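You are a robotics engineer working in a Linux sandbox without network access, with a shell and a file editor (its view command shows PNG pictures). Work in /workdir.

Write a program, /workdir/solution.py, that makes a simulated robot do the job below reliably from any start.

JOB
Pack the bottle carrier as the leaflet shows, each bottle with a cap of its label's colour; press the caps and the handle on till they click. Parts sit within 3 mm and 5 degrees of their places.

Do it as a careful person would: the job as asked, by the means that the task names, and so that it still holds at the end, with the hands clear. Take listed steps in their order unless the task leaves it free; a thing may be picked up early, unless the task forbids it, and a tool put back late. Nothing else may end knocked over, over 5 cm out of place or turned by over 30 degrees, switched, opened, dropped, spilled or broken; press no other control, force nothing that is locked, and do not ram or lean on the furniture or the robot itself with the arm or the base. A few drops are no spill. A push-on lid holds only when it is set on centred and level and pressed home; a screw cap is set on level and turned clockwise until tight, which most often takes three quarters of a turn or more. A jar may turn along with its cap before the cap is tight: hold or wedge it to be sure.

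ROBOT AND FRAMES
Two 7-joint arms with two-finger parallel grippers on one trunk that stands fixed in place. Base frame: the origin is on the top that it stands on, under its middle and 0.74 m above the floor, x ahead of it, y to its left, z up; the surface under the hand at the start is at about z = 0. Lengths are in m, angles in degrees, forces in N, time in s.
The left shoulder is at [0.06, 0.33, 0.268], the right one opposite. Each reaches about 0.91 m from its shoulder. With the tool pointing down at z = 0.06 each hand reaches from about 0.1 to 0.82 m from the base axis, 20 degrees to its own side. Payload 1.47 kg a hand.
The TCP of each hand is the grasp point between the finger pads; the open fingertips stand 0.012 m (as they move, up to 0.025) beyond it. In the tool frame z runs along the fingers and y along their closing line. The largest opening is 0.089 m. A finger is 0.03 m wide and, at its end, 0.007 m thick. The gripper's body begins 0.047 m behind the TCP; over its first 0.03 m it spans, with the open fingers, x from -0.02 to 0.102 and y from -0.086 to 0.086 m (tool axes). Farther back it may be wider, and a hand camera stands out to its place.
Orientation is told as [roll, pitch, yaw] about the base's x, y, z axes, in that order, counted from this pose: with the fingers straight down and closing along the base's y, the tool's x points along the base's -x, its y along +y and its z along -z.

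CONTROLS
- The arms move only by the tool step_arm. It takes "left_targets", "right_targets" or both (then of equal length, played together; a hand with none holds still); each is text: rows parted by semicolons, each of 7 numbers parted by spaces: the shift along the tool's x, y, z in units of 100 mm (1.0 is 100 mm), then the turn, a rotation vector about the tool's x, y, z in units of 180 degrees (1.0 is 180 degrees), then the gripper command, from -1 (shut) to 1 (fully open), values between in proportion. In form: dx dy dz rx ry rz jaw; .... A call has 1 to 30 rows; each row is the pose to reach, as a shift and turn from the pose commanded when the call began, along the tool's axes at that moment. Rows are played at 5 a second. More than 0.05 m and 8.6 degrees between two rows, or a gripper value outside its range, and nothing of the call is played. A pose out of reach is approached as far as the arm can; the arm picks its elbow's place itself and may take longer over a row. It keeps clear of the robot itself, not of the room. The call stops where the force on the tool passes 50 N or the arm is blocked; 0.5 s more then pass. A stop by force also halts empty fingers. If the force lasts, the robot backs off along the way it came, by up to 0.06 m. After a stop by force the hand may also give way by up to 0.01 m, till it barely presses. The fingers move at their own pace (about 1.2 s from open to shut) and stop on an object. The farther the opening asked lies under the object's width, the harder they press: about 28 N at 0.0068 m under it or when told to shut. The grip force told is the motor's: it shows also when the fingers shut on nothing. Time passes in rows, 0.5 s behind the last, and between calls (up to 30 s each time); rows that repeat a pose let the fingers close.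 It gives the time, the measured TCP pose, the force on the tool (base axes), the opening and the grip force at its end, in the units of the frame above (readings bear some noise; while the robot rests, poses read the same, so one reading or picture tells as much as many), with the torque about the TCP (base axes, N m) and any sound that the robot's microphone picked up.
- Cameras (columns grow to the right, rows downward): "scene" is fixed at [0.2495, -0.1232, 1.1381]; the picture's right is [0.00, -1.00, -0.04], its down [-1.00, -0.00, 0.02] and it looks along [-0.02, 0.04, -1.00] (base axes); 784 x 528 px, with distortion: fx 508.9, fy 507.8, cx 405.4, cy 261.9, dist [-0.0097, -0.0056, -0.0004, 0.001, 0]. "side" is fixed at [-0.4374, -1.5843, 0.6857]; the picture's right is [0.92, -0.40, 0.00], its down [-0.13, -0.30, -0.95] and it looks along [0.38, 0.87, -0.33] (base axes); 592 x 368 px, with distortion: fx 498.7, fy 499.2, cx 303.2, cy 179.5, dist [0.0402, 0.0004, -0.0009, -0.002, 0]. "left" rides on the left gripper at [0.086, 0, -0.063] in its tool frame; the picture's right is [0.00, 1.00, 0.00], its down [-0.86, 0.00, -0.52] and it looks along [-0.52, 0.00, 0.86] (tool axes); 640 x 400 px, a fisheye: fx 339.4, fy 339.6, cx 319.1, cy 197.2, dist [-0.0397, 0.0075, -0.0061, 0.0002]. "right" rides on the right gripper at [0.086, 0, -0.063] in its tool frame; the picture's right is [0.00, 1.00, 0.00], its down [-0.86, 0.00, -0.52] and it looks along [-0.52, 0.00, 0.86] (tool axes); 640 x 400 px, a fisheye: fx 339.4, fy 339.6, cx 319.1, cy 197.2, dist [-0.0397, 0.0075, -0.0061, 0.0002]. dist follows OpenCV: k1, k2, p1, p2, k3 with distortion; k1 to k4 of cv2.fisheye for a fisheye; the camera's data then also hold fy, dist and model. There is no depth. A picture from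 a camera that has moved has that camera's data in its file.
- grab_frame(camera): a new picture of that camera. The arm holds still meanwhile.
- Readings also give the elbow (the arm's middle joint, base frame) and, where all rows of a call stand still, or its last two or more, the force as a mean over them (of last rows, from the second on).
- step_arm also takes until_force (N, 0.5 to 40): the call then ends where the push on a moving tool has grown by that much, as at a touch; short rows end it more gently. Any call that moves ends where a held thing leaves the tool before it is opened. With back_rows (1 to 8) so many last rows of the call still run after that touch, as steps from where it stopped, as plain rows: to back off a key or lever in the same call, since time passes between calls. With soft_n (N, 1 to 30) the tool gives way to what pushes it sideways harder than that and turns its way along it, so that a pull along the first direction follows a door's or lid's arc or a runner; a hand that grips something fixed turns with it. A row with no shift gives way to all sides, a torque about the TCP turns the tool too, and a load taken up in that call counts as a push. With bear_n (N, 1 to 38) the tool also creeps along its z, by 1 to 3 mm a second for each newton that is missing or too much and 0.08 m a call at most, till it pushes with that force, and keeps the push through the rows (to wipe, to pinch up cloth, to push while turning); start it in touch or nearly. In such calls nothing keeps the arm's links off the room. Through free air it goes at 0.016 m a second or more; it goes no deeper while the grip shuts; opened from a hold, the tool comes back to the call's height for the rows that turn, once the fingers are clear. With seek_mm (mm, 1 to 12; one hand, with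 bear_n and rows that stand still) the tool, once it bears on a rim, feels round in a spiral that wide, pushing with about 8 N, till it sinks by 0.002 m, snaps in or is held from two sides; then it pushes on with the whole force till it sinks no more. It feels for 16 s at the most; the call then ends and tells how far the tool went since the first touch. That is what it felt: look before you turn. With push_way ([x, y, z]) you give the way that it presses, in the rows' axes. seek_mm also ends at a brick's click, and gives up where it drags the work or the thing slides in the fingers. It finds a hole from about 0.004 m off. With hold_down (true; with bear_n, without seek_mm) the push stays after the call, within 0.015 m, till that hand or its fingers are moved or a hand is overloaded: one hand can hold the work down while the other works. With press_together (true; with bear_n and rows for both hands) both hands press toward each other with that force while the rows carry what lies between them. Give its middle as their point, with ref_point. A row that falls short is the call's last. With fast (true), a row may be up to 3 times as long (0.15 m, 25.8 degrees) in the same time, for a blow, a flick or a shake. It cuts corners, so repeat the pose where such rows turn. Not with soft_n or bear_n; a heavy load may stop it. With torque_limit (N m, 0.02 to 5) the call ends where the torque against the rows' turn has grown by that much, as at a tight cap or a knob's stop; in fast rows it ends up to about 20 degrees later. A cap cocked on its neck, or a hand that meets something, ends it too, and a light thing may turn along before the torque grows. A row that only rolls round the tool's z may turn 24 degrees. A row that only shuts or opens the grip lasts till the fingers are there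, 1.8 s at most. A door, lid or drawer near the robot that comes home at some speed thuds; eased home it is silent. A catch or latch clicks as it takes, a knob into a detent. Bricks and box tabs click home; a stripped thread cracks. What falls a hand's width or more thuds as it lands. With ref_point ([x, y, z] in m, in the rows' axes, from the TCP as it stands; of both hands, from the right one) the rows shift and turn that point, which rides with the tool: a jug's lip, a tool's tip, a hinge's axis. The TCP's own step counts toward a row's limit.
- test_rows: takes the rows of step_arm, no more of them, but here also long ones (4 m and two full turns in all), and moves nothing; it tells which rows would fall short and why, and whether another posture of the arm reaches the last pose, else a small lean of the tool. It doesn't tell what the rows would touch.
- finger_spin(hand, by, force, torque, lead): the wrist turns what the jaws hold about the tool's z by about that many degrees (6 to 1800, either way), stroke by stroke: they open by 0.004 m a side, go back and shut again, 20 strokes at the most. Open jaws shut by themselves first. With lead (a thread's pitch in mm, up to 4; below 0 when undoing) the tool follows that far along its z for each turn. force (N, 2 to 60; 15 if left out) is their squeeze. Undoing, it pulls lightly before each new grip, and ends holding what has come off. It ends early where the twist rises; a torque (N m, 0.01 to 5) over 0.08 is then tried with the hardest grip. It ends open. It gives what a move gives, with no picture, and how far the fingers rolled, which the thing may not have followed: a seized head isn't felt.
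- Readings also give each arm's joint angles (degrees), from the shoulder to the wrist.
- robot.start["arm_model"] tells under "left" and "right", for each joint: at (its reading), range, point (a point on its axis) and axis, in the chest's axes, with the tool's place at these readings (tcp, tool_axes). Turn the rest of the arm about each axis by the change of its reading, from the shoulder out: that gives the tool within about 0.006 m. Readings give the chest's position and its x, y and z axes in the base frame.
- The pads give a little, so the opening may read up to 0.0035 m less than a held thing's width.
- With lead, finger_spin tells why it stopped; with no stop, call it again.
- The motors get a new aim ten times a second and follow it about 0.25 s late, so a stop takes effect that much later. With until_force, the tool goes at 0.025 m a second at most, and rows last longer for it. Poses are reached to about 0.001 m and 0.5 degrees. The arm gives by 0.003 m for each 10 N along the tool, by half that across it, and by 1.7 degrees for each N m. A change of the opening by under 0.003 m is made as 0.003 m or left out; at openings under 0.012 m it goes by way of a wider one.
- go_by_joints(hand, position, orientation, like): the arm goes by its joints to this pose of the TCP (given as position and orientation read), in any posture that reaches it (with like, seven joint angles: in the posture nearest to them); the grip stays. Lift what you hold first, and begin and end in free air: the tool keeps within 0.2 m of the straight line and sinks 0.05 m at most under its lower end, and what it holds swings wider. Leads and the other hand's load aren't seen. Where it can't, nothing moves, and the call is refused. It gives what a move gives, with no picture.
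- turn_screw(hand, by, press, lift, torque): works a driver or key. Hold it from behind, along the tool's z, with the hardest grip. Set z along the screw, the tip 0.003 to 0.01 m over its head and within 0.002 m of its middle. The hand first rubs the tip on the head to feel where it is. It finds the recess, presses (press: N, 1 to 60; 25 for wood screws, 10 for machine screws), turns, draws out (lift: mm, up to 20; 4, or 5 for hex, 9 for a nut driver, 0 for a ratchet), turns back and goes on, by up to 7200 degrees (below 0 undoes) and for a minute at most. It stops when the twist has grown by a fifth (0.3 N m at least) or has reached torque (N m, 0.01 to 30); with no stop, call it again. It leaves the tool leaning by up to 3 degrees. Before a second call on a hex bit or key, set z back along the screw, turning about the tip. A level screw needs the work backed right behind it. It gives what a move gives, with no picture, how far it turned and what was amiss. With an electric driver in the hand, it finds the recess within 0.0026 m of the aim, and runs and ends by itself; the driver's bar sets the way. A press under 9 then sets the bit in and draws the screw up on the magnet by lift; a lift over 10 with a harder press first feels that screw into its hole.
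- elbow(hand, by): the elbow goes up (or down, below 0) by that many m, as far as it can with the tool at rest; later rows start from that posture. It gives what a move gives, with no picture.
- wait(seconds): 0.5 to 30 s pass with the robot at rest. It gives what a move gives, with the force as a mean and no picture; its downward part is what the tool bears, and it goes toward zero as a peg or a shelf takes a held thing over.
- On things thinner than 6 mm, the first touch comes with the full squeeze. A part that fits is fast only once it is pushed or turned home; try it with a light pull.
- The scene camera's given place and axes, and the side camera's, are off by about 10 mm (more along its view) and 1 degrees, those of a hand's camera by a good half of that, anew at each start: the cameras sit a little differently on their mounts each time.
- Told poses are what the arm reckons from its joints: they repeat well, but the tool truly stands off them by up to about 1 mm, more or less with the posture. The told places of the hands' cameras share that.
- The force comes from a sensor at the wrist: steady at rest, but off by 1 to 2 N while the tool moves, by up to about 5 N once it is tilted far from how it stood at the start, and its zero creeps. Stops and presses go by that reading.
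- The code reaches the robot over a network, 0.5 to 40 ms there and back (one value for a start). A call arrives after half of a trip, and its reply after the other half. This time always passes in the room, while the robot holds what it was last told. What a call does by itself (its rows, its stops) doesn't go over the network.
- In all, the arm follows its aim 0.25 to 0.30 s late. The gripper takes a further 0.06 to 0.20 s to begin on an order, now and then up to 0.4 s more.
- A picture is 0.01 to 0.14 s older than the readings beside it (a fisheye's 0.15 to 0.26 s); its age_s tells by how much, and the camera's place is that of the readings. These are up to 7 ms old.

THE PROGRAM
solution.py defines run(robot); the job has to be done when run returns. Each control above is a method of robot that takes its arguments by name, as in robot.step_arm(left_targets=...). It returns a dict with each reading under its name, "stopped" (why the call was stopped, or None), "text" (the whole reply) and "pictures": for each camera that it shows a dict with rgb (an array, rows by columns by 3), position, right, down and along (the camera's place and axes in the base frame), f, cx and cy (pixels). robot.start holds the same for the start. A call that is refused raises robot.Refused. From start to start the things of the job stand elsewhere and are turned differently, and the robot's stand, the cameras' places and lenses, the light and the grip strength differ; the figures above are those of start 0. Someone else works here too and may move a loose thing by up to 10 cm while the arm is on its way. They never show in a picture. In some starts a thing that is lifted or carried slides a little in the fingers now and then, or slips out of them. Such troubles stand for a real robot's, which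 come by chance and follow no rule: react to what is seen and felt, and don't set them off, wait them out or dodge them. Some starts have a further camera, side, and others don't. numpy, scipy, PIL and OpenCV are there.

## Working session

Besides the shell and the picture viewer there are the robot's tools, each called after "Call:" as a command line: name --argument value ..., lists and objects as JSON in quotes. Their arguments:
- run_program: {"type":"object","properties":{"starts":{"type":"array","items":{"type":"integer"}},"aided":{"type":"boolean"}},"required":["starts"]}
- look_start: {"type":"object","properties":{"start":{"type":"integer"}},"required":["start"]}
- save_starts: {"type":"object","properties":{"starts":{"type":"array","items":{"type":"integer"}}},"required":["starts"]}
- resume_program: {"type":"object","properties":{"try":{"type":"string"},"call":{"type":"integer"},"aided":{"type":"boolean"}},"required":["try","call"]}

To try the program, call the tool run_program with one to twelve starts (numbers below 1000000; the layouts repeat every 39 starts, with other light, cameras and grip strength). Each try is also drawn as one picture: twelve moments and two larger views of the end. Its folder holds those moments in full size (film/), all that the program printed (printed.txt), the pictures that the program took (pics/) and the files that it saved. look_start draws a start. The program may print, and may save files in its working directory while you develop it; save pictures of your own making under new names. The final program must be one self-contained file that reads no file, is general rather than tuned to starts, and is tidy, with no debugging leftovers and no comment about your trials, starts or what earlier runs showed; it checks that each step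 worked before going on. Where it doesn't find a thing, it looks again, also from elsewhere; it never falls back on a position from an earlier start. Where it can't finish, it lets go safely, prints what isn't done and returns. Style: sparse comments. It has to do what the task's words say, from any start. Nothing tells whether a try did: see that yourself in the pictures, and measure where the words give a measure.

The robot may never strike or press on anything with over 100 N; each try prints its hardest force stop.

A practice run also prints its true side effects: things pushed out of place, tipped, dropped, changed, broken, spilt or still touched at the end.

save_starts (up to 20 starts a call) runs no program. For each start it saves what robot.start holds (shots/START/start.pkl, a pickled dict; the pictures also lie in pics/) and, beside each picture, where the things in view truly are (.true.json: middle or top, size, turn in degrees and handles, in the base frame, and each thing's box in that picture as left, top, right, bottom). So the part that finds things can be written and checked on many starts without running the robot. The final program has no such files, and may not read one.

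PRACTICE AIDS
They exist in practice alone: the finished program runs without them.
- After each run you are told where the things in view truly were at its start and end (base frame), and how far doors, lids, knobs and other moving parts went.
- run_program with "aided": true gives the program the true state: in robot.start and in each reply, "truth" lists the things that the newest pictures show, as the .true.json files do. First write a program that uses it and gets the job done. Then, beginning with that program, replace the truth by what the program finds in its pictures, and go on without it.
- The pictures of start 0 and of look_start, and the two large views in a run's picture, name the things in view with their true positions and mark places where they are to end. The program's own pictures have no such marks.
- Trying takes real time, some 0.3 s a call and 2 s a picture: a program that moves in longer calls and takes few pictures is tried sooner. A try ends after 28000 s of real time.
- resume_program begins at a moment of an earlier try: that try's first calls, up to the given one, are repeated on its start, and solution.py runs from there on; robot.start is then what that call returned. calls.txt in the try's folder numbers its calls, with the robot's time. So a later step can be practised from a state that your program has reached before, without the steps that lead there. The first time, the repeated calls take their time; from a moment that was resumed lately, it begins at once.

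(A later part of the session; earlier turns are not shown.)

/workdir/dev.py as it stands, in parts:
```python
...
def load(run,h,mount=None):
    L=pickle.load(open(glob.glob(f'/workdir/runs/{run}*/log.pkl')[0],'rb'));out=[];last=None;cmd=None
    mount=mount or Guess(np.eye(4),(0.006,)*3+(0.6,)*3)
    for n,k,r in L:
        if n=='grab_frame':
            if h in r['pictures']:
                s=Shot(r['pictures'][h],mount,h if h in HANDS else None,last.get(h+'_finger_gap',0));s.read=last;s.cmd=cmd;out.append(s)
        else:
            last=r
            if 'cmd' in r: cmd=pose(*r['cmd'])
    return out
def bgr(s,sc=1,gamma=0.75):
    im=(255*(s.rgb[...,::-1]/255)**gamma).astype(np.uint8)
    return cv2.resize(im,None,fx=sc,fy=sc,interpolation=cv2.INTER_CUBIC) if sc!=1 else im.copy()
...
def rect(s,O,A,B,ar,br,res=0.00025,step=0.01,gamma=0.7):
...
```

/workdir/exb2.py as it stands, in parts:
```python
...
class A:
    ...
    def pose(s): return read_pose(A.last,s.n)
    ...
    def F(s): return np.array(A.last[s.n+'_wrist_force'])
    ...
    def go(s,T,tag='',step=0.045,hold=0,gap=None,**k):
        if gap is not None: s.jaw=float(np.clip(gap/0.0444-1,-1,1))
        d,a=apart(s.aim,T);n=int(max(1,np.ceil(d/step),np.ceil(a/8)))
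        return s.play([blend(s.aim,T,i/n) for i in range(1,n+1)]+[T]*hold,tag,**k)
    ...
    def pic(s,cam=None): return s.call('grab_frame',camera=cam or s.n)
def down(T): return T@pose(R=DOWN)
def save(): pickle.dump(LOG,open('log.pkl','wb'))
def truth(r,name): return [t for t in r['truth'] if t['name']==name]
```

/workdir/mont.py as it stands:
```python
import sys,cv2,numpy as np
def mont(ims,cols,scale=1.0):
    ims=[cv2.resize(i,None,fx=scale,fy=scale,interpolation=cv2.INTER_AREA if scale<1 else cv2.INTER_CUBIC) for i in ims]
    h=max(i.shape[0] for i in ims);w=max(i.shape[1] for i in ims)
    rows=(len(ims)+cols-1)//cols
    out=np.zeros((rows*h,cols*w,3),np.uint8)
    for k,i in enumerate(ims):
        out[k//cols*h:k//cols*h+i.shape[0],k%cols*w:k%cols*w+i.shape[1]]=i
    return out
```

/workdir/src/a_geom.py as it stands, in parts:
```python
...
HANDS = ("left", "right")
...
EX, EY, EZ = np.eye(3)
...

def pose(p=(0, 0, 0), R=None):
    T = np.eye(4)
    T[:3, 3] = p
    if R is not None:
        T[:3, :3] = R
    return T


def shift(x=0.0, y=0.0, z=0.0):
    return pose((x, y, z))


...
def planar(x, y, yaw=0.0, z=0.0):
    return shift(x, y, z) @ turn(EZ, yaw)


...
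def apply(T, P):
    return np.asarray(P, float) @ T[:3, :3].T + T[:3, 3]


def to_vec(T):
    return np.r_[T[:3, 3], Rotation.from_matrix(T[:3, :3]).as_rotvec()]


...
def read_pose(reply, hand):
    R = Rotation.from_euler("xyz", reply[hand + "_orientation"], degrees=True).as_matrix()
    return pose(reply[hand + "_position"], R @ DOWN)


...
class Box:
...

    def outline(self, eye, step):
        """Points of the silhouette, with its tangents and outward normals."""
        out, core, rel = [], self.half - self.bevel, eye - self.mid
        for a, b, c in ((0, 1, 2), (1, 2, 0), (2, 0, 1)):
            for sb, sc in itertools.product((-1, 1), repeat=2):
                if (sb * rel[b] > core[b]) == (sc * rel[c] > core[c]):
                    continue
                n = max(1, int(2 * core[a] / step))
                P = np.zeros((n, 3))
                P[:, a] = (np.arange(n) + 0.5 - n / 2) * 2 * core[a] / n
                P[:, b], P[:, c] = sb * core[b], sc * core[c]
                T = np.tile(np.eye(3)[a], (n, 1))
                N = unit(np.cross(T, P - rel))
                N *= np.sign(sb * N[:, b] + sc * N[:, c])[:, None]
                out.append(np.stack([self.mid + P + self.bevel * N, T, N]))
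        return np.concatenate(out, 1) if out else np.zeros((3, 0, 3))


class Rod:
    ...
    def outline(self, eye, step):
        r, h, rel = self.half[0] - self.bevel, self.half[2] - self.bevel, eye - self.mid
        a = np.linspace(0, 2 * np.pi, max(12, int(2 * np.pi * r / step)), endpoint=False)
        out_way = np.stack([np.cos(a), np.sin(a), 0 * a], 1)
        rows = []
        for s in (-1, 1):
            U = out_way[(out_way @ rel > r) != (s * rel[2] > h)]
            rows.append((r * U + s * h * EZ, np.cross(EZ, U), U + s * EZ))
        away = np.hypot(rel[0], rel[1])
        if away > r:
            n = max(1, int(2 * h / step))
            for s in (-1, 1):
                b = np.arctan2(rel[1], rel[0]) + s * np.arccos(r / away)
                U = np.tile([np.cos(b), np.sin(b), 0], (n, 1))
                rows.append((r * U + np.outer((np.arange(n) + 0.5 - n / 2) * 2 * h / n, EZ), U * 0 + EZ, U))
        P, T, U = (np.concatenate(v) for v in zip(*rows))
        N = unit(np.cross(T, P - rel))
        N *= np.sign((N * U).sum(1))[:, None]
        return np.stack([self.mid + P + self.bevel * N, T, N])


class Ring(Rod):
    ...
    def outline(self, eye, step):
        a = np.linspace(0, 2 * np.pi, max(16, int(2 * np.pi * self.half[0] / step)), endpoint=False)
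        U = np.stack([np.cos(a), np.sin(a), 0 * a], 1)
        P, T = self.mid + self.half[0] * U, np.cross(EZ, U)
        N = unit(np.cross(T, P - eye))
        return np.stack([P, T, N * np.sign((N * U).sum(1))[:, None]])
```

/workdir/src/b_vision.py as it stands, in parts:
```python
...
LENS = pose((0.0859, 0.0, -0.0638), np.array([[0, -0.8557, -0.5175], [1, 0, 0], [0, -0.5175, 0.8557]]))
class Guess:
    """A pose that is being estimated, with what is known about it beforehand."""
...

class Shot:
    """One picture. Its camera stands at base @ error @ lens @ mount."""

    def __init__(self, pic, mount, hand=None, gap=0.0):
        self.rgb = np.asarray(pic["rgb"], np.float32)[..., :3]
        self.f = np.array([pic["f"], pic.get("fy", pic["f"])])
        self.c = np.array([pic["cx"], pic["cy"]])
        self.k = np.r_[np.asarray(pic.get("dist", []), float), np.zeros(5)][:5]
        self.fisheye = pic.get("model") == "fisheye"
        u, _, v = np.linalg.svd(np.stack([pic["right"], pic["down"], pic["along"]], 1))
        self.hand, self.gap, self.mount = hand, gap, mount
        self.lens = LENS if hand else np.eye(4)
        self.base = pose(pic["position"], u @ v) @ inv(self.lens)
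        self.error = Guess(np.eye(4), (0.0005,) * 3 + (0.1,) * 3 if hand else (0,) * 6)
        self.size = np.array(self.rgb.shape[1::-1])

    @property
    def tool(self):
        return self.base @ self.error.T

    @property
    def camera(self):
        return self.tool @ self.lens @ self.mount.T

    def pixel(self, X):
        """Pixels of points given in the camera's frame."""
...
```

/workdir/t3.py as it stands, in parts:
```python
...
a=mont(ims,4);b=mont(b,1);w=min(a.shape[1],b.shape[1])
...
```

View /workdir/v/a.png

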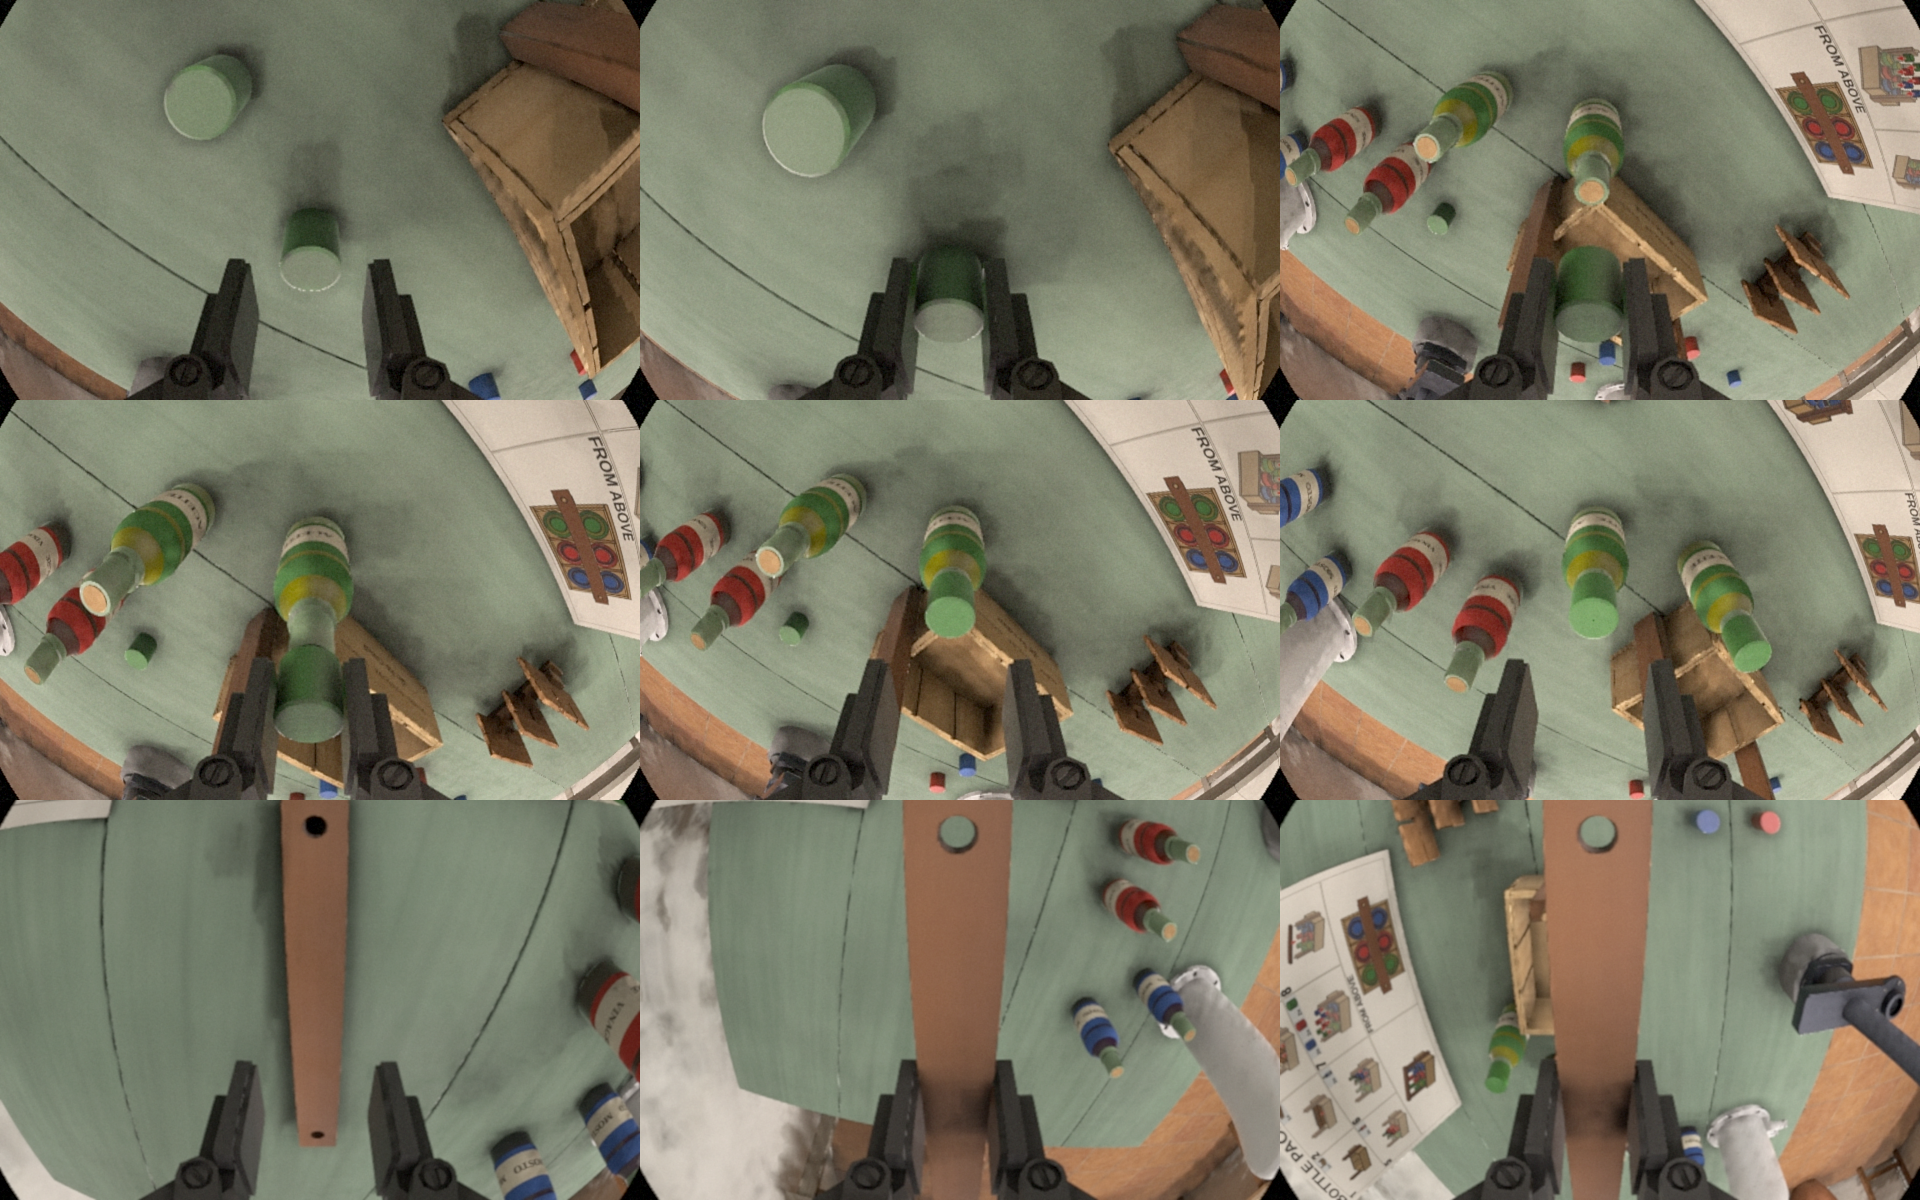

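```bash
cd /workdir; cat > ex7.py <<'EOF'
up=lambda T,z: pose([T[0,3],T[1,3],z],T[:3,:3])
def run(robot):
  try:
    L=A(robot,'left');L.jaw=-1;L.aim=down(planar(0.437,0.278,103,0.3))
    P=down(planar(0.313,-0.062,83))
    L.go(up(P,0.3),hold=2);L.pic();L.go(up(P,0.24),hold=2);L.pic();L.go(up(P,0.21),'entry',hold=2);L.pic()
    for dx,dy in [(0,0),(1,0),(0,1),(-1,0),(0,-1),(1,1),(-1,1),(-1,-1),(1,-1)]:
        Q=P@shift(dx*0.001,dy*0.001,0)
        L.go(up(Q,0.208),hold=1)
        L.go(up(Q,0.202),'peck %d %d'%(dx,dy),step=0.003);L.pic()
        if L.F[2]<1.5: break
    for z in np.arange(0.199,0.17,-0.003):
        L.go(up(Q,z),'z%.3f'%z,step=0.003)
        if L.F[2]>30: break
    L.pic()
  finally: save()
EOF
cat src/a_geom.py exb2.py ex7.py > solution.py
```

```text
(no output)
```

Call:
resume_program --try "012_start13" --call 73

```text
start 13: the program ran to its end; ended at 97 s after 20 calls; force stops 0; side effects: bc handle is still touched; picture: runs/013_start13/film.png
truly, at the start (base frame, m): wooden bottle carrier middle [0.279, -0.111, 0.089], turned -97.0 degrees; long divider middle [0.456, -0.262, 0.038], turned -83.0 degrees; short divider middle [0.377, -0.272, 0.038], turned -83.0 degrees; short divider middle [0.416, -0.267, 0.038], turned -83.0 degrees; oil bottle middle [0.402, 0.033, 0.063], turned 147.0 degrees; oil bottle middle [0.365, 0.121, 0.063], turned -161.0 degrees; vinegar bottle middle [0.262, 0.224, 0.063], turned -3.0 degrees; vinegar bottle middle [0.267, 0.151, 0.063], turned -83.0 degrees; must bottle middle [0.165, 0.319, 0.063], turned -21.0 degrees; must bottle middle [0.236, 0.382, 0.063], turned -105.0 degrees; green bottle cap middle [0.196, 0.029, 0.014], turned -19.0 degrees; green bottle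 cap middle [0.225, 0.096, 0.014], turned -103.0 degrees; red bottle cap middle [0.088, -0.191, 0.014], turned -109.0 degrees; red bottle cap middle [0.242, -0.277, 0.014], turned -89.0 degrees; blue bottle cap middle [0.217, -0.44, 0.014], turned 51.0 degrees; blue bottle cap middle [0.159, -0.189, 0.014], turned 106.0 degrees
truly, at the end (base frame, m): wooden bottle carrier middle [0.314, -0.063, 0.089], turned -97.0 degrees; long divider middle [0.456, -0.262, 0.038], turned -83.0 degrees; short divider middle [0.377, -0.272, 0.038], turned -83.0 degrees; short divider middle [0.416, -0.267, 0.038], turned -83.0 degrees; oil bottle middle [0.4, 0.032, 0.063], turned 145.0 degrees; oil bottle middle [0.363, 0.119, 0.063], turned -161.0 degrees; vinegar bottle middle [0.262, 0.224, 0.063], turned -3.0 degrees; vinegar bottle middle [0.267, 0.151, 0.063], turned -83.0 degrees; must bottle middle [0.165, 0.319, 0.063], turned -21.0 degrees; must bottle middle [0.236, 0.382, 0.063], turned -105.0 degrees; green bottle cap middle [0.4, 0.032, 0.116], turned -22.0 degrees; green bottle cap middle [0.363, 0.119, 0.116], turned -102.0 degrees; red bottle cap middle [0.088, -0.191, 0.014], turned -109.0 degrees; red bottle cap middle [0.242, -0.277, 0.014], turned -89.0 degrees; blue bottle cap middle [0.217, -0.44, 0.014], turned 51.0 degrees; blue bottle cap middle [0.159, -0.189, 0.014], turned 106.0 degrees
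5 entry t 85.2 p [0.3123, -0.0615, 0.2098] [0.1, 0.1, 83.1] F [0.3, -0.2, -0.6] M [0.02, 0.06, 0.0] gap 0.024 28.0 |  []
8 peck 0 0 t 87.2 p [0.3126, -0.0618, 0.2023] [0.1, 0.1, 83.1] F [0.2, -0.1, -0.5] M [0.01, 0.05, 0.0] gap 0.024 27.6 |  []
10 z0.199 t 88.2 p [0.3125, -0.0616, 0.1994] [0.1, 0.1, 83.1] F [0.1, -0.1, -0.6] M [0.01, 0.04, 0.01] gap 0.024 28.1 |  []
11 z0.196 t 89.2 p [0.3127, -0.0618, 0.1968] [0.0, 0.2, 83.1] F [0.3, -0.2, 1.1] M [-0.01, 0.03, 0.01] gap 0.024 27.6 |  []
12 z0.193 t 90.2 p [0.3129, -0.0619, 0.1966] [0.0, 0.2, 83.0] F [-0.9, 2.3, 5.9] M [0.02, 0.07, -0.03] gap 0.024 28.1 |  []
13 z0.190 t 91.2 p [0.3131, -0.0621, 0.1965] [0.0, 0.2, 83.1] F [-0.9, 4.0, 11.0] M [0.11, 0.08, -0.05] gap 0.024 28.0 |  []
14 z0.187 t 92.1 p [0.313, -0.0621, 0.1954] [0.0, 0.2, 83.1] F [-2.0, 5.3, 14.9] M [0.15, 0.08, -0.02] gap 0.024 28.0 |  ['heard: snap']
15 z0.184 t 93.1 p [0.313, -0.0621, 0.1954] [0.0, 0.2, 83.1] F [-4.0, 8.6, 21.0] M [0.25, 0.14, -0.02] gap 0.024 28.0 |  []
16 z0.181 t 94.1 p [0.3135, -0.063, 0.1949] [-0.1, 0.4, 83.1] F [-3.9, 8.4, 24.5] M [0.24, 0.2, 0.0] gap 0.024 27.9 |  []
17 z0.178 t 95.0 p [0.3135, -0.0636, 0.193] [0.0, 0.6, 83.1] F [-5.3, 8.1, 26.0] M [0.15, 0.2, 0.0] gap 0.024 28.0 |  []
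18 z0.175 t 96.0 p [0.3134, -0.0641, 0.1905] [-0.1, 0.7, 83.1] F [-5.6, 6.3, 26.4] M [0.12, 0.21, 0.03] gap 0.024 28.0 |  []
19 z0.172 t 97.0 p [0.3132, -0.0647, 0.1873] [-0.2, 1.0, 83.1] F [-3.9, 4.6, 26.1] M [0.0, 0.22, 0.02] gap 0.024 28.3 |  []
```

```bash
cd /workdir; python -c "
from dev import *
L=load('013','left')
cv2.imwrite('v/a.png',mont([bgr(s) for s in L[:6]],3))
"
```

```text
(no output)
```

View /workdir/v/a.png

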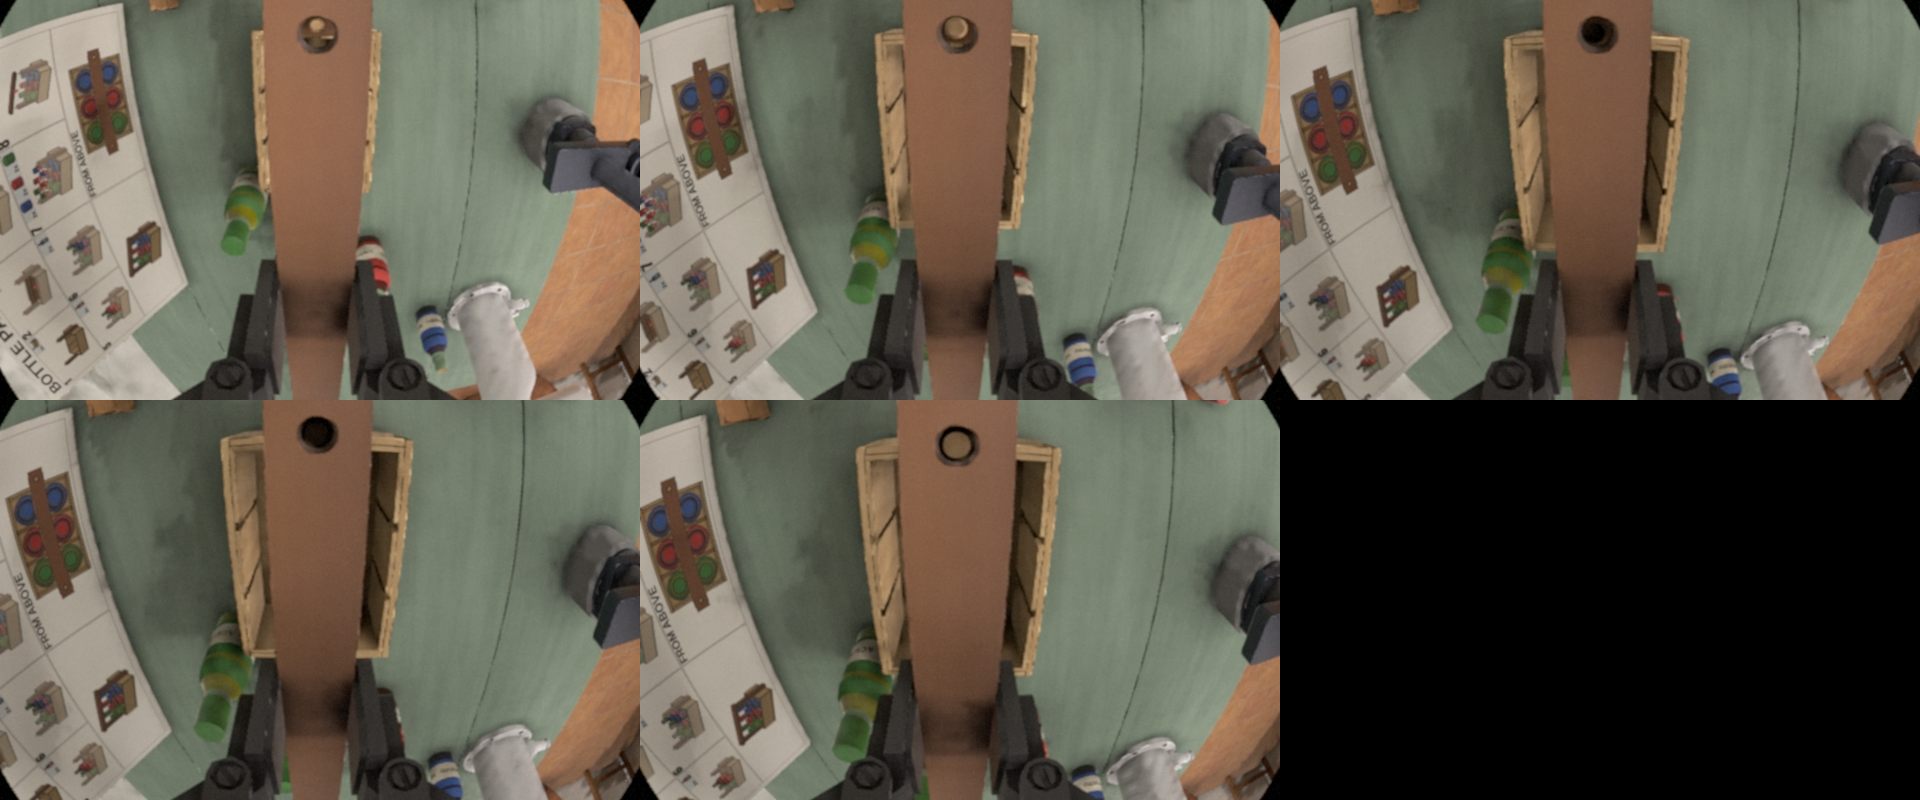

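```bash
cd /workdir; cat t2.py; echo ------; cat t3.py | head -50; python -c "
from dev import *
Ml,Mr=pickle.load(open('m13.pkl','rb'))
for M in (Ml,Mr): v=to_vec(M);print(v[:3]*1e3,np.degrees(v[3:]))
S=load('004','left');S[0].mount.T=Ml
o=[]
for s in (S[16],S[18],S[19],S[20]):
    im=bgr(s,3,0.5)[3*215:,3*130:3*330];o.append(im);print(s.gap)
cv2.imwrite('v/a.png',mont(o,2))
"
```

```text
from t1 import *
np.set_printoptions(suppress=True,precision=2,linewidth=200)
M,T,q=pickle.load(open('t1.pkl','rb'));parts=model(q)
S=load('006','right');S[0].mount.T=M
def dv(A,B):
    return np.r_[(A[:3,3]-B[:3,3])*1e3,np.degrees(Rotation.from_matrix(A[:3,:3]@B[:3,:3].T).as_rotvec())]
for s in S:
    m=measure(s,T,parts,4)
    def f(y): s.error.T=from_vec(y);return resid(s,T,parts,m)
    y=least_squares(f,np.zeros(6),loss='cauchy',f_scale=0.6,x_scale=0.001).x;r=f(y)
    print('true-cmd',dv(s.tool,s.cmd),'true-told',dv(s.tool,s.base),'true-read',dv(s.tool,read_pose(s.read,'right')),np.median(abs(r)).round(2))
------
from t1 import *
Mr,T,q=pickle.load(open('t1.pkl','rb'));parts=model(q)
S=load('004','left');mount=S[0].mount;U=S[10:15]
x=np.zeros(6)
for reach,fs in [(16,4),(10,3),(6,1.5),(4,0.8),(3,0.6)]:
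    mount.T=from_vec(x);M=[measure(s,T,parts,reach) for s in U]
    def f(y): mount.T=from_vec(y);return np.concatenate([resid(s,T,parts,m) for s,m in zip(U,M)])
    x=least_squares(f,x,loss='cauchy',f_scale=fs,x_scale=0.001,max_nfev=8).x;r=f(x)
print(np.median(abs(r)),x[:3]*1e3,np.degrees(x[3:]));pickle.dump((mount.T,Mr),open('m13.pkl','wb'))
def side(s,p,w,h,res=0.0002):
    d=s.camera[:3,3]-[*p,0];a=unit(np.cross(EZ,d));return rect(s,[*p,0],a,EZ,(-w,w),h,res)
ims=[side(S[6],(0.267,0.151),0.035,(-0.03,0.14)),side(S[8],(0.402,0.033),0.035,(-0.03,0.14)),side(S[6],(0.165,0.319),0.035,(-0.03,0.14)),
np.vstack([rect(S[7],[0.267,0.151,0.125],EX,EY,(-0.035,0.035),(-0.035,0.035),0.0002),side(S[6],(0.225,0.096),0.035,(-0.03,0.05))])]
H=planar(0.437,0.278,103)
b=[rect(S[1],[0.437,0.278,0.016],H[:3,0],H[:3,1],(-0.14,0.14),(-0.03,0.03),0.0002),rect(S[3],[0.437,0.278,0.016],H[:3,0],H[:3,1],(-0.14,0.14),(-0.03,0.03),0.0002)]
a=mont(ims,4);b=mont(b,1);w=min(a.shape[1],b.shape[1])
cv2.imwrite('v/a.png',np.vstack([a[:,:w],b[:,:w]]))
for n,k,r in pickle.load(open('runs/004_start13/log.pkl','rb')):
    if 'truth' in r: print([t for t in r['truth'] if 'handle' in t['name']])
[-0.38 -5.63 -0.46] [-0.14  0.48 -0.38]
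[ 3.83 -2.87  0.33] [ 0.52 -0.04  0.26]
0.0887
0.0447
0.022
0.0
```

View /workdir/v/a.png

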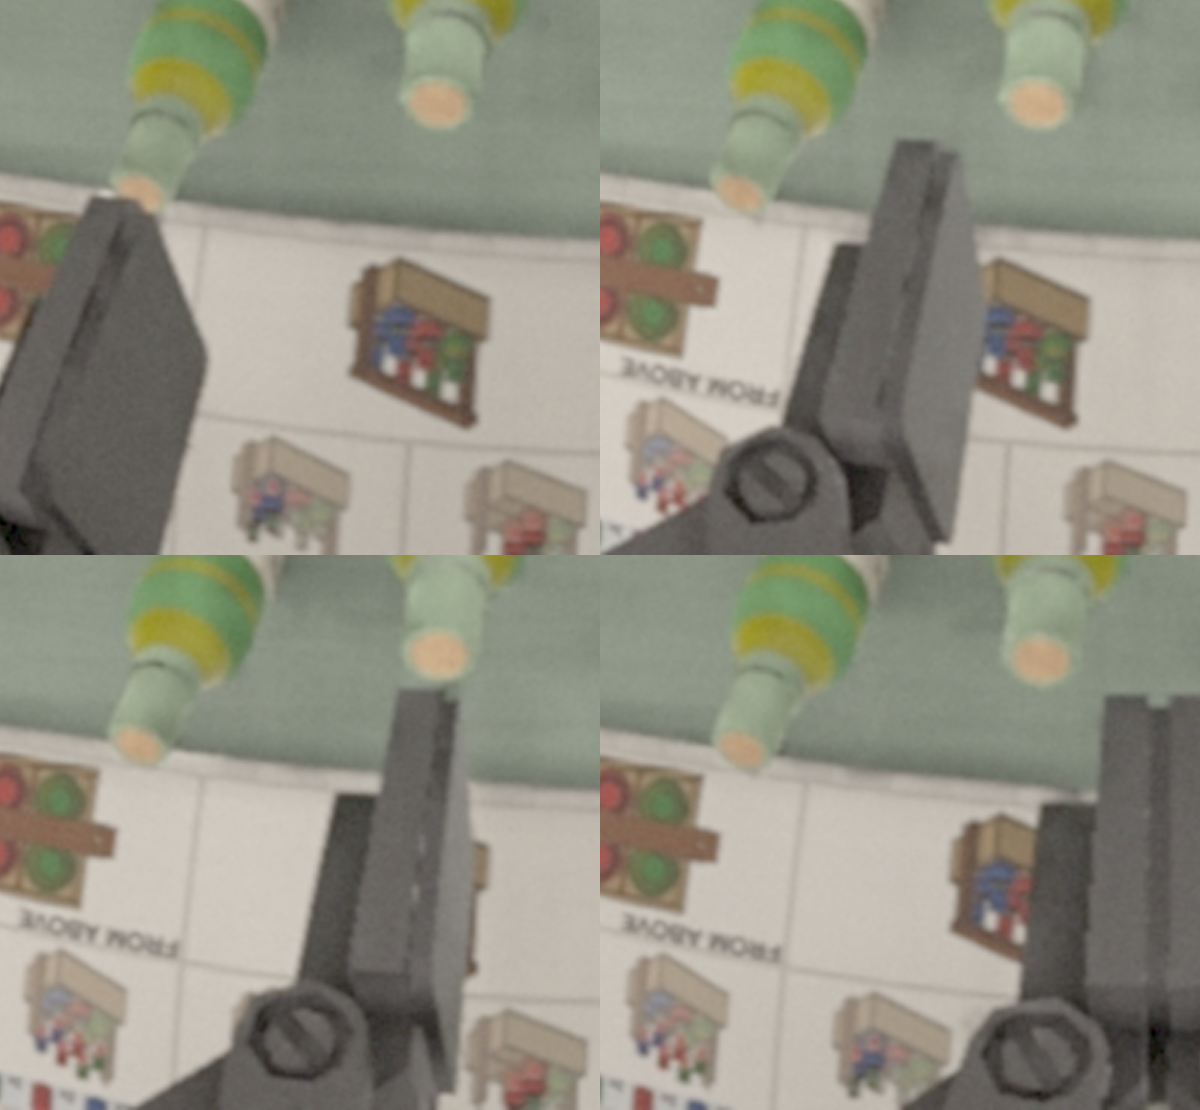

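```bash
cd /workdir; python - <<'EOF'
s=open('src/b_vision.py').read()
a=s.index('class Shot:');b=s.index('    @property\n    def tool')
s=s[:a]+'''def ramp(v, lo, hi):
    return np.clip((v - lo) / (hi - lo), 0, 1)


def balance(rgb):
    """The picture in units of the colour of the green table top."""
    v = cv2.blur(rgb, (5, 5))[::4, ::4].reshape(-1, 3) + 1
    tone = np.log(v[:, ::2] / v[:, 1:2])
    greenish = (tone < (-0.02, 0)).all(1) & (tone > (-0.4, -0.5)).all(1) & (v[:, 1] > 40)
    top = greenish if greenish.sum() > 50 else np.ones(len(v), bool)
    for width in (0.1, 0.06):
        off = np.linalg.norm(tone - np.median(tone[top], 0), axis=1)
        top = top & (off <= max(width, np.percentile(off[top], 20)))
    r, b = np.exp(np.median(tone[top], 0))
    return rgb / (np.array([r, 1, b]) * np.percentile(v[top, 1], 65)).astype(np.float32)


def classify(image):
    """How much each pixel looks like each material."""
    v = cv2.GaussianBlur(image, (0, 0), 0.8) + 0.05
    r, b, light = np.log(v[..., 0] / v[..., 1]), np.log(v[..., 2] / v[..., 1]), v.max(-1)
    lit = ramp(light, 0.12, 0.25)
    red = ramp(r + 1.5 * b, 0.45, 0.7) * ramp(r, 0.42, 0.6) * lit
    grey = ramp(np.hypot(r - 0.15, b - 0.17), 0.22, 0.12) * ramp(r + b, 0.1, 0.2)
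    return {
        "table": ramp(np.hypot(r, b), 0.16, 0.08) * ramp(r + b, 0.2, 0.1) * ramp(light, 0.25, 0.45),
        "red": red,
        "blue": ramp(b - r, 0.2, 0.4) * ramp(b, 0.22, 0.38) * lit,
        "green": ramp(r + b, -0.17, -0.36) * ramp(r, 0.32, 0.22) * lit,
        "wood": ramp(r - b, 0.25, 0.45) * ramp(r, 0.2, 0.3) * (1 - red) * lit,
        "paper": grey * ramp(light, 0.8, 1.2),
        "black": ramp(light, 0.85, 0.6),
    }


class Shot:
    """One picture. Its camera stands at base @ error @ lens @ mount."""

    def __init__(self, pic, mount, hand=None, tool=None, gap=0.0):
        self.image = balance(np.asarray(pic["rgb"], np.float32)[..., :3])
        self.looks = classify(self.image)
        self.size = np.array(self.image.shape[1::-1])
        self.f = np.array([pic["f"], pic.get("fy", pic["f"])])
        self.c = np.array([pic["cx"], pic["cy"]])
        self.k = np.r_[np.asarray(pic.get("dist", []), float), np.zeros(5)][:5]
        self.fisheye = pic.get("model") == "fisheye"
        self.hand, self.gap, self.mount = hand, gap, mount
        self.lens = LENS if hand else np.eye(4)
        u, _, v = np.linalg.svd(np.stack([pic["right"], pic["down"], pic["along"]], 1))
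        self.base = tool if hand else pose(pic["position"], u @ v)
        self.error = Guess(np.eye(4), (0.0005,) * 3 + (0.1,) * 3)

'''+s[b:]
open('src/b_vision.py','w').write(s)
s=open('dev.py').read()
s=s.replace("s=Shot(r['pictures'][h],mount,h if h in HANDS else None,last.get(h+'_finger_gap',0));","s=Shot(r['pictures'][h],mount,h if h in HANDS else None,read_pose(last,h) if h in HANDS else None,last.get(h+'_finger_gap',0));s.rgb=r['pictures'][h]['rgb'].astype(np.float32);")
s+='''
import json
def start_shot(k,cam):
    st=pickle.load(open(f'/workdir/shots/{k}/start.pkl','rb'));hand=cam if cam in HANDS else None
    s=Shot(st['pictures'][cam],Guess(np.eye(4),(0.004,)*3+(0.5,)*3 if hand else (0.01,0.01,0.015,1,1,1)),hand,read_pose(st,cam) if hand else None,st.get(cam+'_finger_gap',0))
    s.rgb=st['pictures'][cam]['rgb'].astype(np.float32);s.st=st
    s.truth={}
    for c in st['pictures']:
        for t in json.load(open(f'/workdir/shots/{k}/pics/000_{c}.true.json'))['things']: s.truth[(t['name'],*t['centre'])]=t
    s.truth=list(s.truth.values())
    return s
def classes(s):
    col=dict(table=(70,70,70),red=(0,0,255),blue=(255,80,0),green=(0,255,0),wood=(0,170,230),paper=(255,255,255))
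    return np.clip(sum(s.looks[k][...,None]*np.array(c) for k,c in col.items()),0,255).astype(np.uint8)
'''
open('dev.py','w').write(s)
EOF
python -c "
from dev import *
S=load('012','right');Q=load('009','right')
U=[start_shot(13,'scene'),start_shot(5,'scene'),start_shot(7,'left'),S[0],S[13],Q[13]]
o=[]
for s in U: o+=[bgr(s)[:400,:640],classes(s)[:400,:640]]
cv2.imwrite('v/a.png',mont(o,4,0.78))
"
```

```text
(no output)
```

View /workdir/v/a.png

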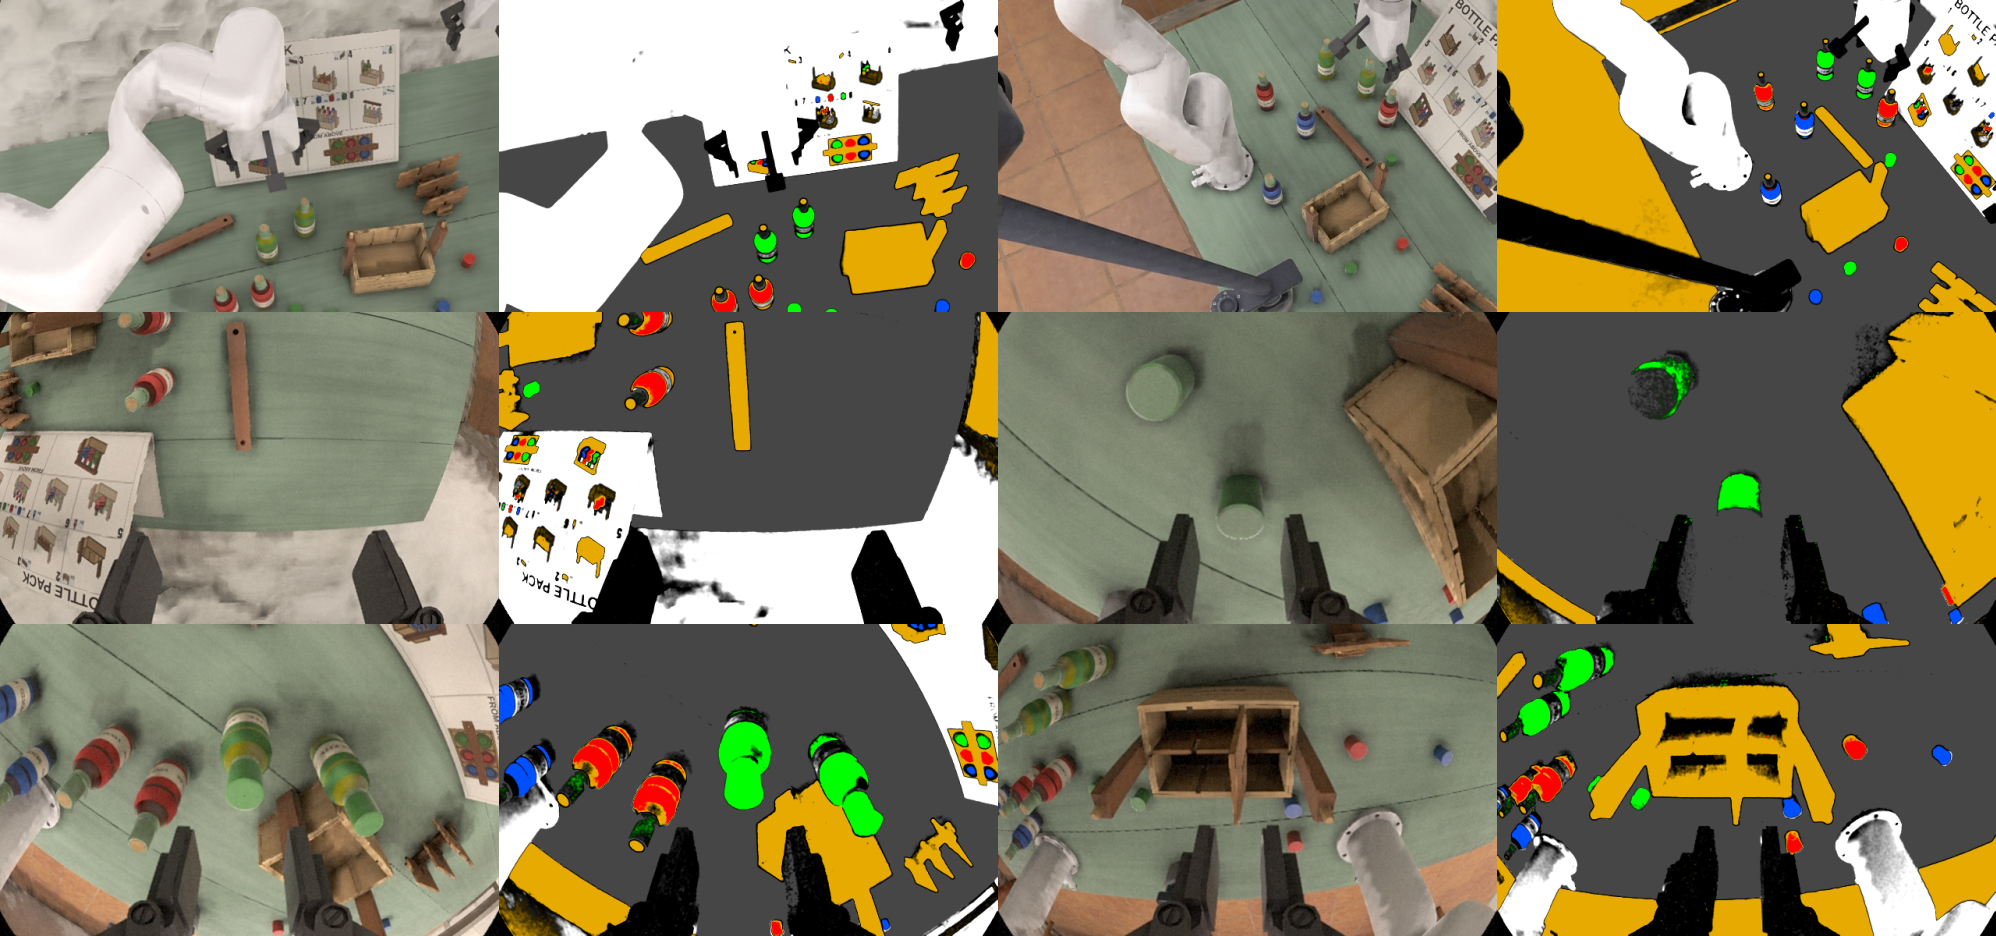

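```bash
cd /workdir; python - <<'EOF'
s=open('src/a_geom.py').read()
s=s.replace('''    def outline(self, eye, step):
        """Points of the silhouette, with its tangents and outward normals."""
''','''    def surface(self, step):
        """Points of the surface, with outward normals as long as the area they stand for."""
        out = []
        for a, s in itertools.product(range(3), (-1, 1)):
            n = np.maximum(np.ceil(2 * self.half / step), 1).astype(int)
            ticks = [(np.arange(k) + 0.5) * 2 / k - 1 for k in n]
            ticks[a] = [s]
            P = np.array(list(itertools.product(*ticks))) * self.half + self.mid
            area = 4 * self.half.prod() / self.half[a] / len(P)
            out.append(np.stack([P, 0 * P + s * area * np.eye(3)[a]]))
        return np.concatenate(out, 1)

    def outline(self, eye, step):
        """Points of the silhouette, with its tangents and outward normals."""
''')
s=s.replace('''    def outline(self, eye, step):
        r, h, rel''','''    def surface(self, step):
        r, h = self.half[0], self.half[2]
        U, n = circle(max(8, int(2 * np.pi * r / step))), int(np.ceil(2 * h / step))
        out = [(r * U + EZ * h * (2 * i + 1 - n) / n, U * 4 * np.pi * r * h / n / len(U)) for i in range(n)]
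        out += [(k * r * U + s * h * EZ, 0 * U + s * EZ * np.pi * r * r / 2 / len(U))
                for s in (-1, 1) for k in (0.5, 0.87)]
        P, N = np.concatenate(out, 1)
        return np.stack([P + self.mid, N])

    def outline(self, eye, step):
        r, h, rel''')
s=s.replace('''        a = np.linspace(0, 2 * np.pi, max(12, int(2 * np.pi * r / step)), endpoint=False)
        out_way = np.stack([np.cos(a), np.sin(a), 0 * a], 1)
''','''        out_way = circle(max(12, int(2 * np.pi * r / step)))
''')
s=s.replace('''        a = np.linspace(0, 2 * np.pi, max(16, int(2 * np.pi * self.half[0] / step)), endpoint=False)
        U = np.stack([np.cos(a), np.sin(a), 0 * a], 1)
''','''        U = circle(max(16, int(2 * np.pi * self.half[0] / step)))
''')
s=s.replace('''def pose(p=''','''def circle(n):
    a = np.linspace(0, 2 * np.pi, n, endpoint=False)
    return np.stack([np.cos(a), np.sin(a), 0 * a], 1)


def pose(p=''')
open('src/a_geom.py','w').write(s)
EOF
python -c "
from dev import *
Ml,Mr=pickle.load(open('m13.pkl','rb'))
S=load('009','right');S[0].mount.T=Mr
Q=load('003','right');Q[0].mount.T=Mr
D=planar(0.416,-0.267,-83)
o=[rect(s,apply(D,[0,0,z]),D[:3,1],-D[:3,0],(-0.075,0.075),(-0.04,0.04),0.0002,0.01,0.6) for s,z in ((S[14],0.028),(S[14],0.008),(S[15],0.028),(S[15],0.008))]
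o+=[rect(s,apply(D,[x,0,0]),D[:3,1],EZ,(-0.075,0.075),(-0.01,0.07),0.0002,0.01,0.6) for s,x in ((S[14],-0.015),(S[0],-0.015))]
cv2.imwrite('v/a.png',mont(o,2))
"
```

```text
(no output)
```

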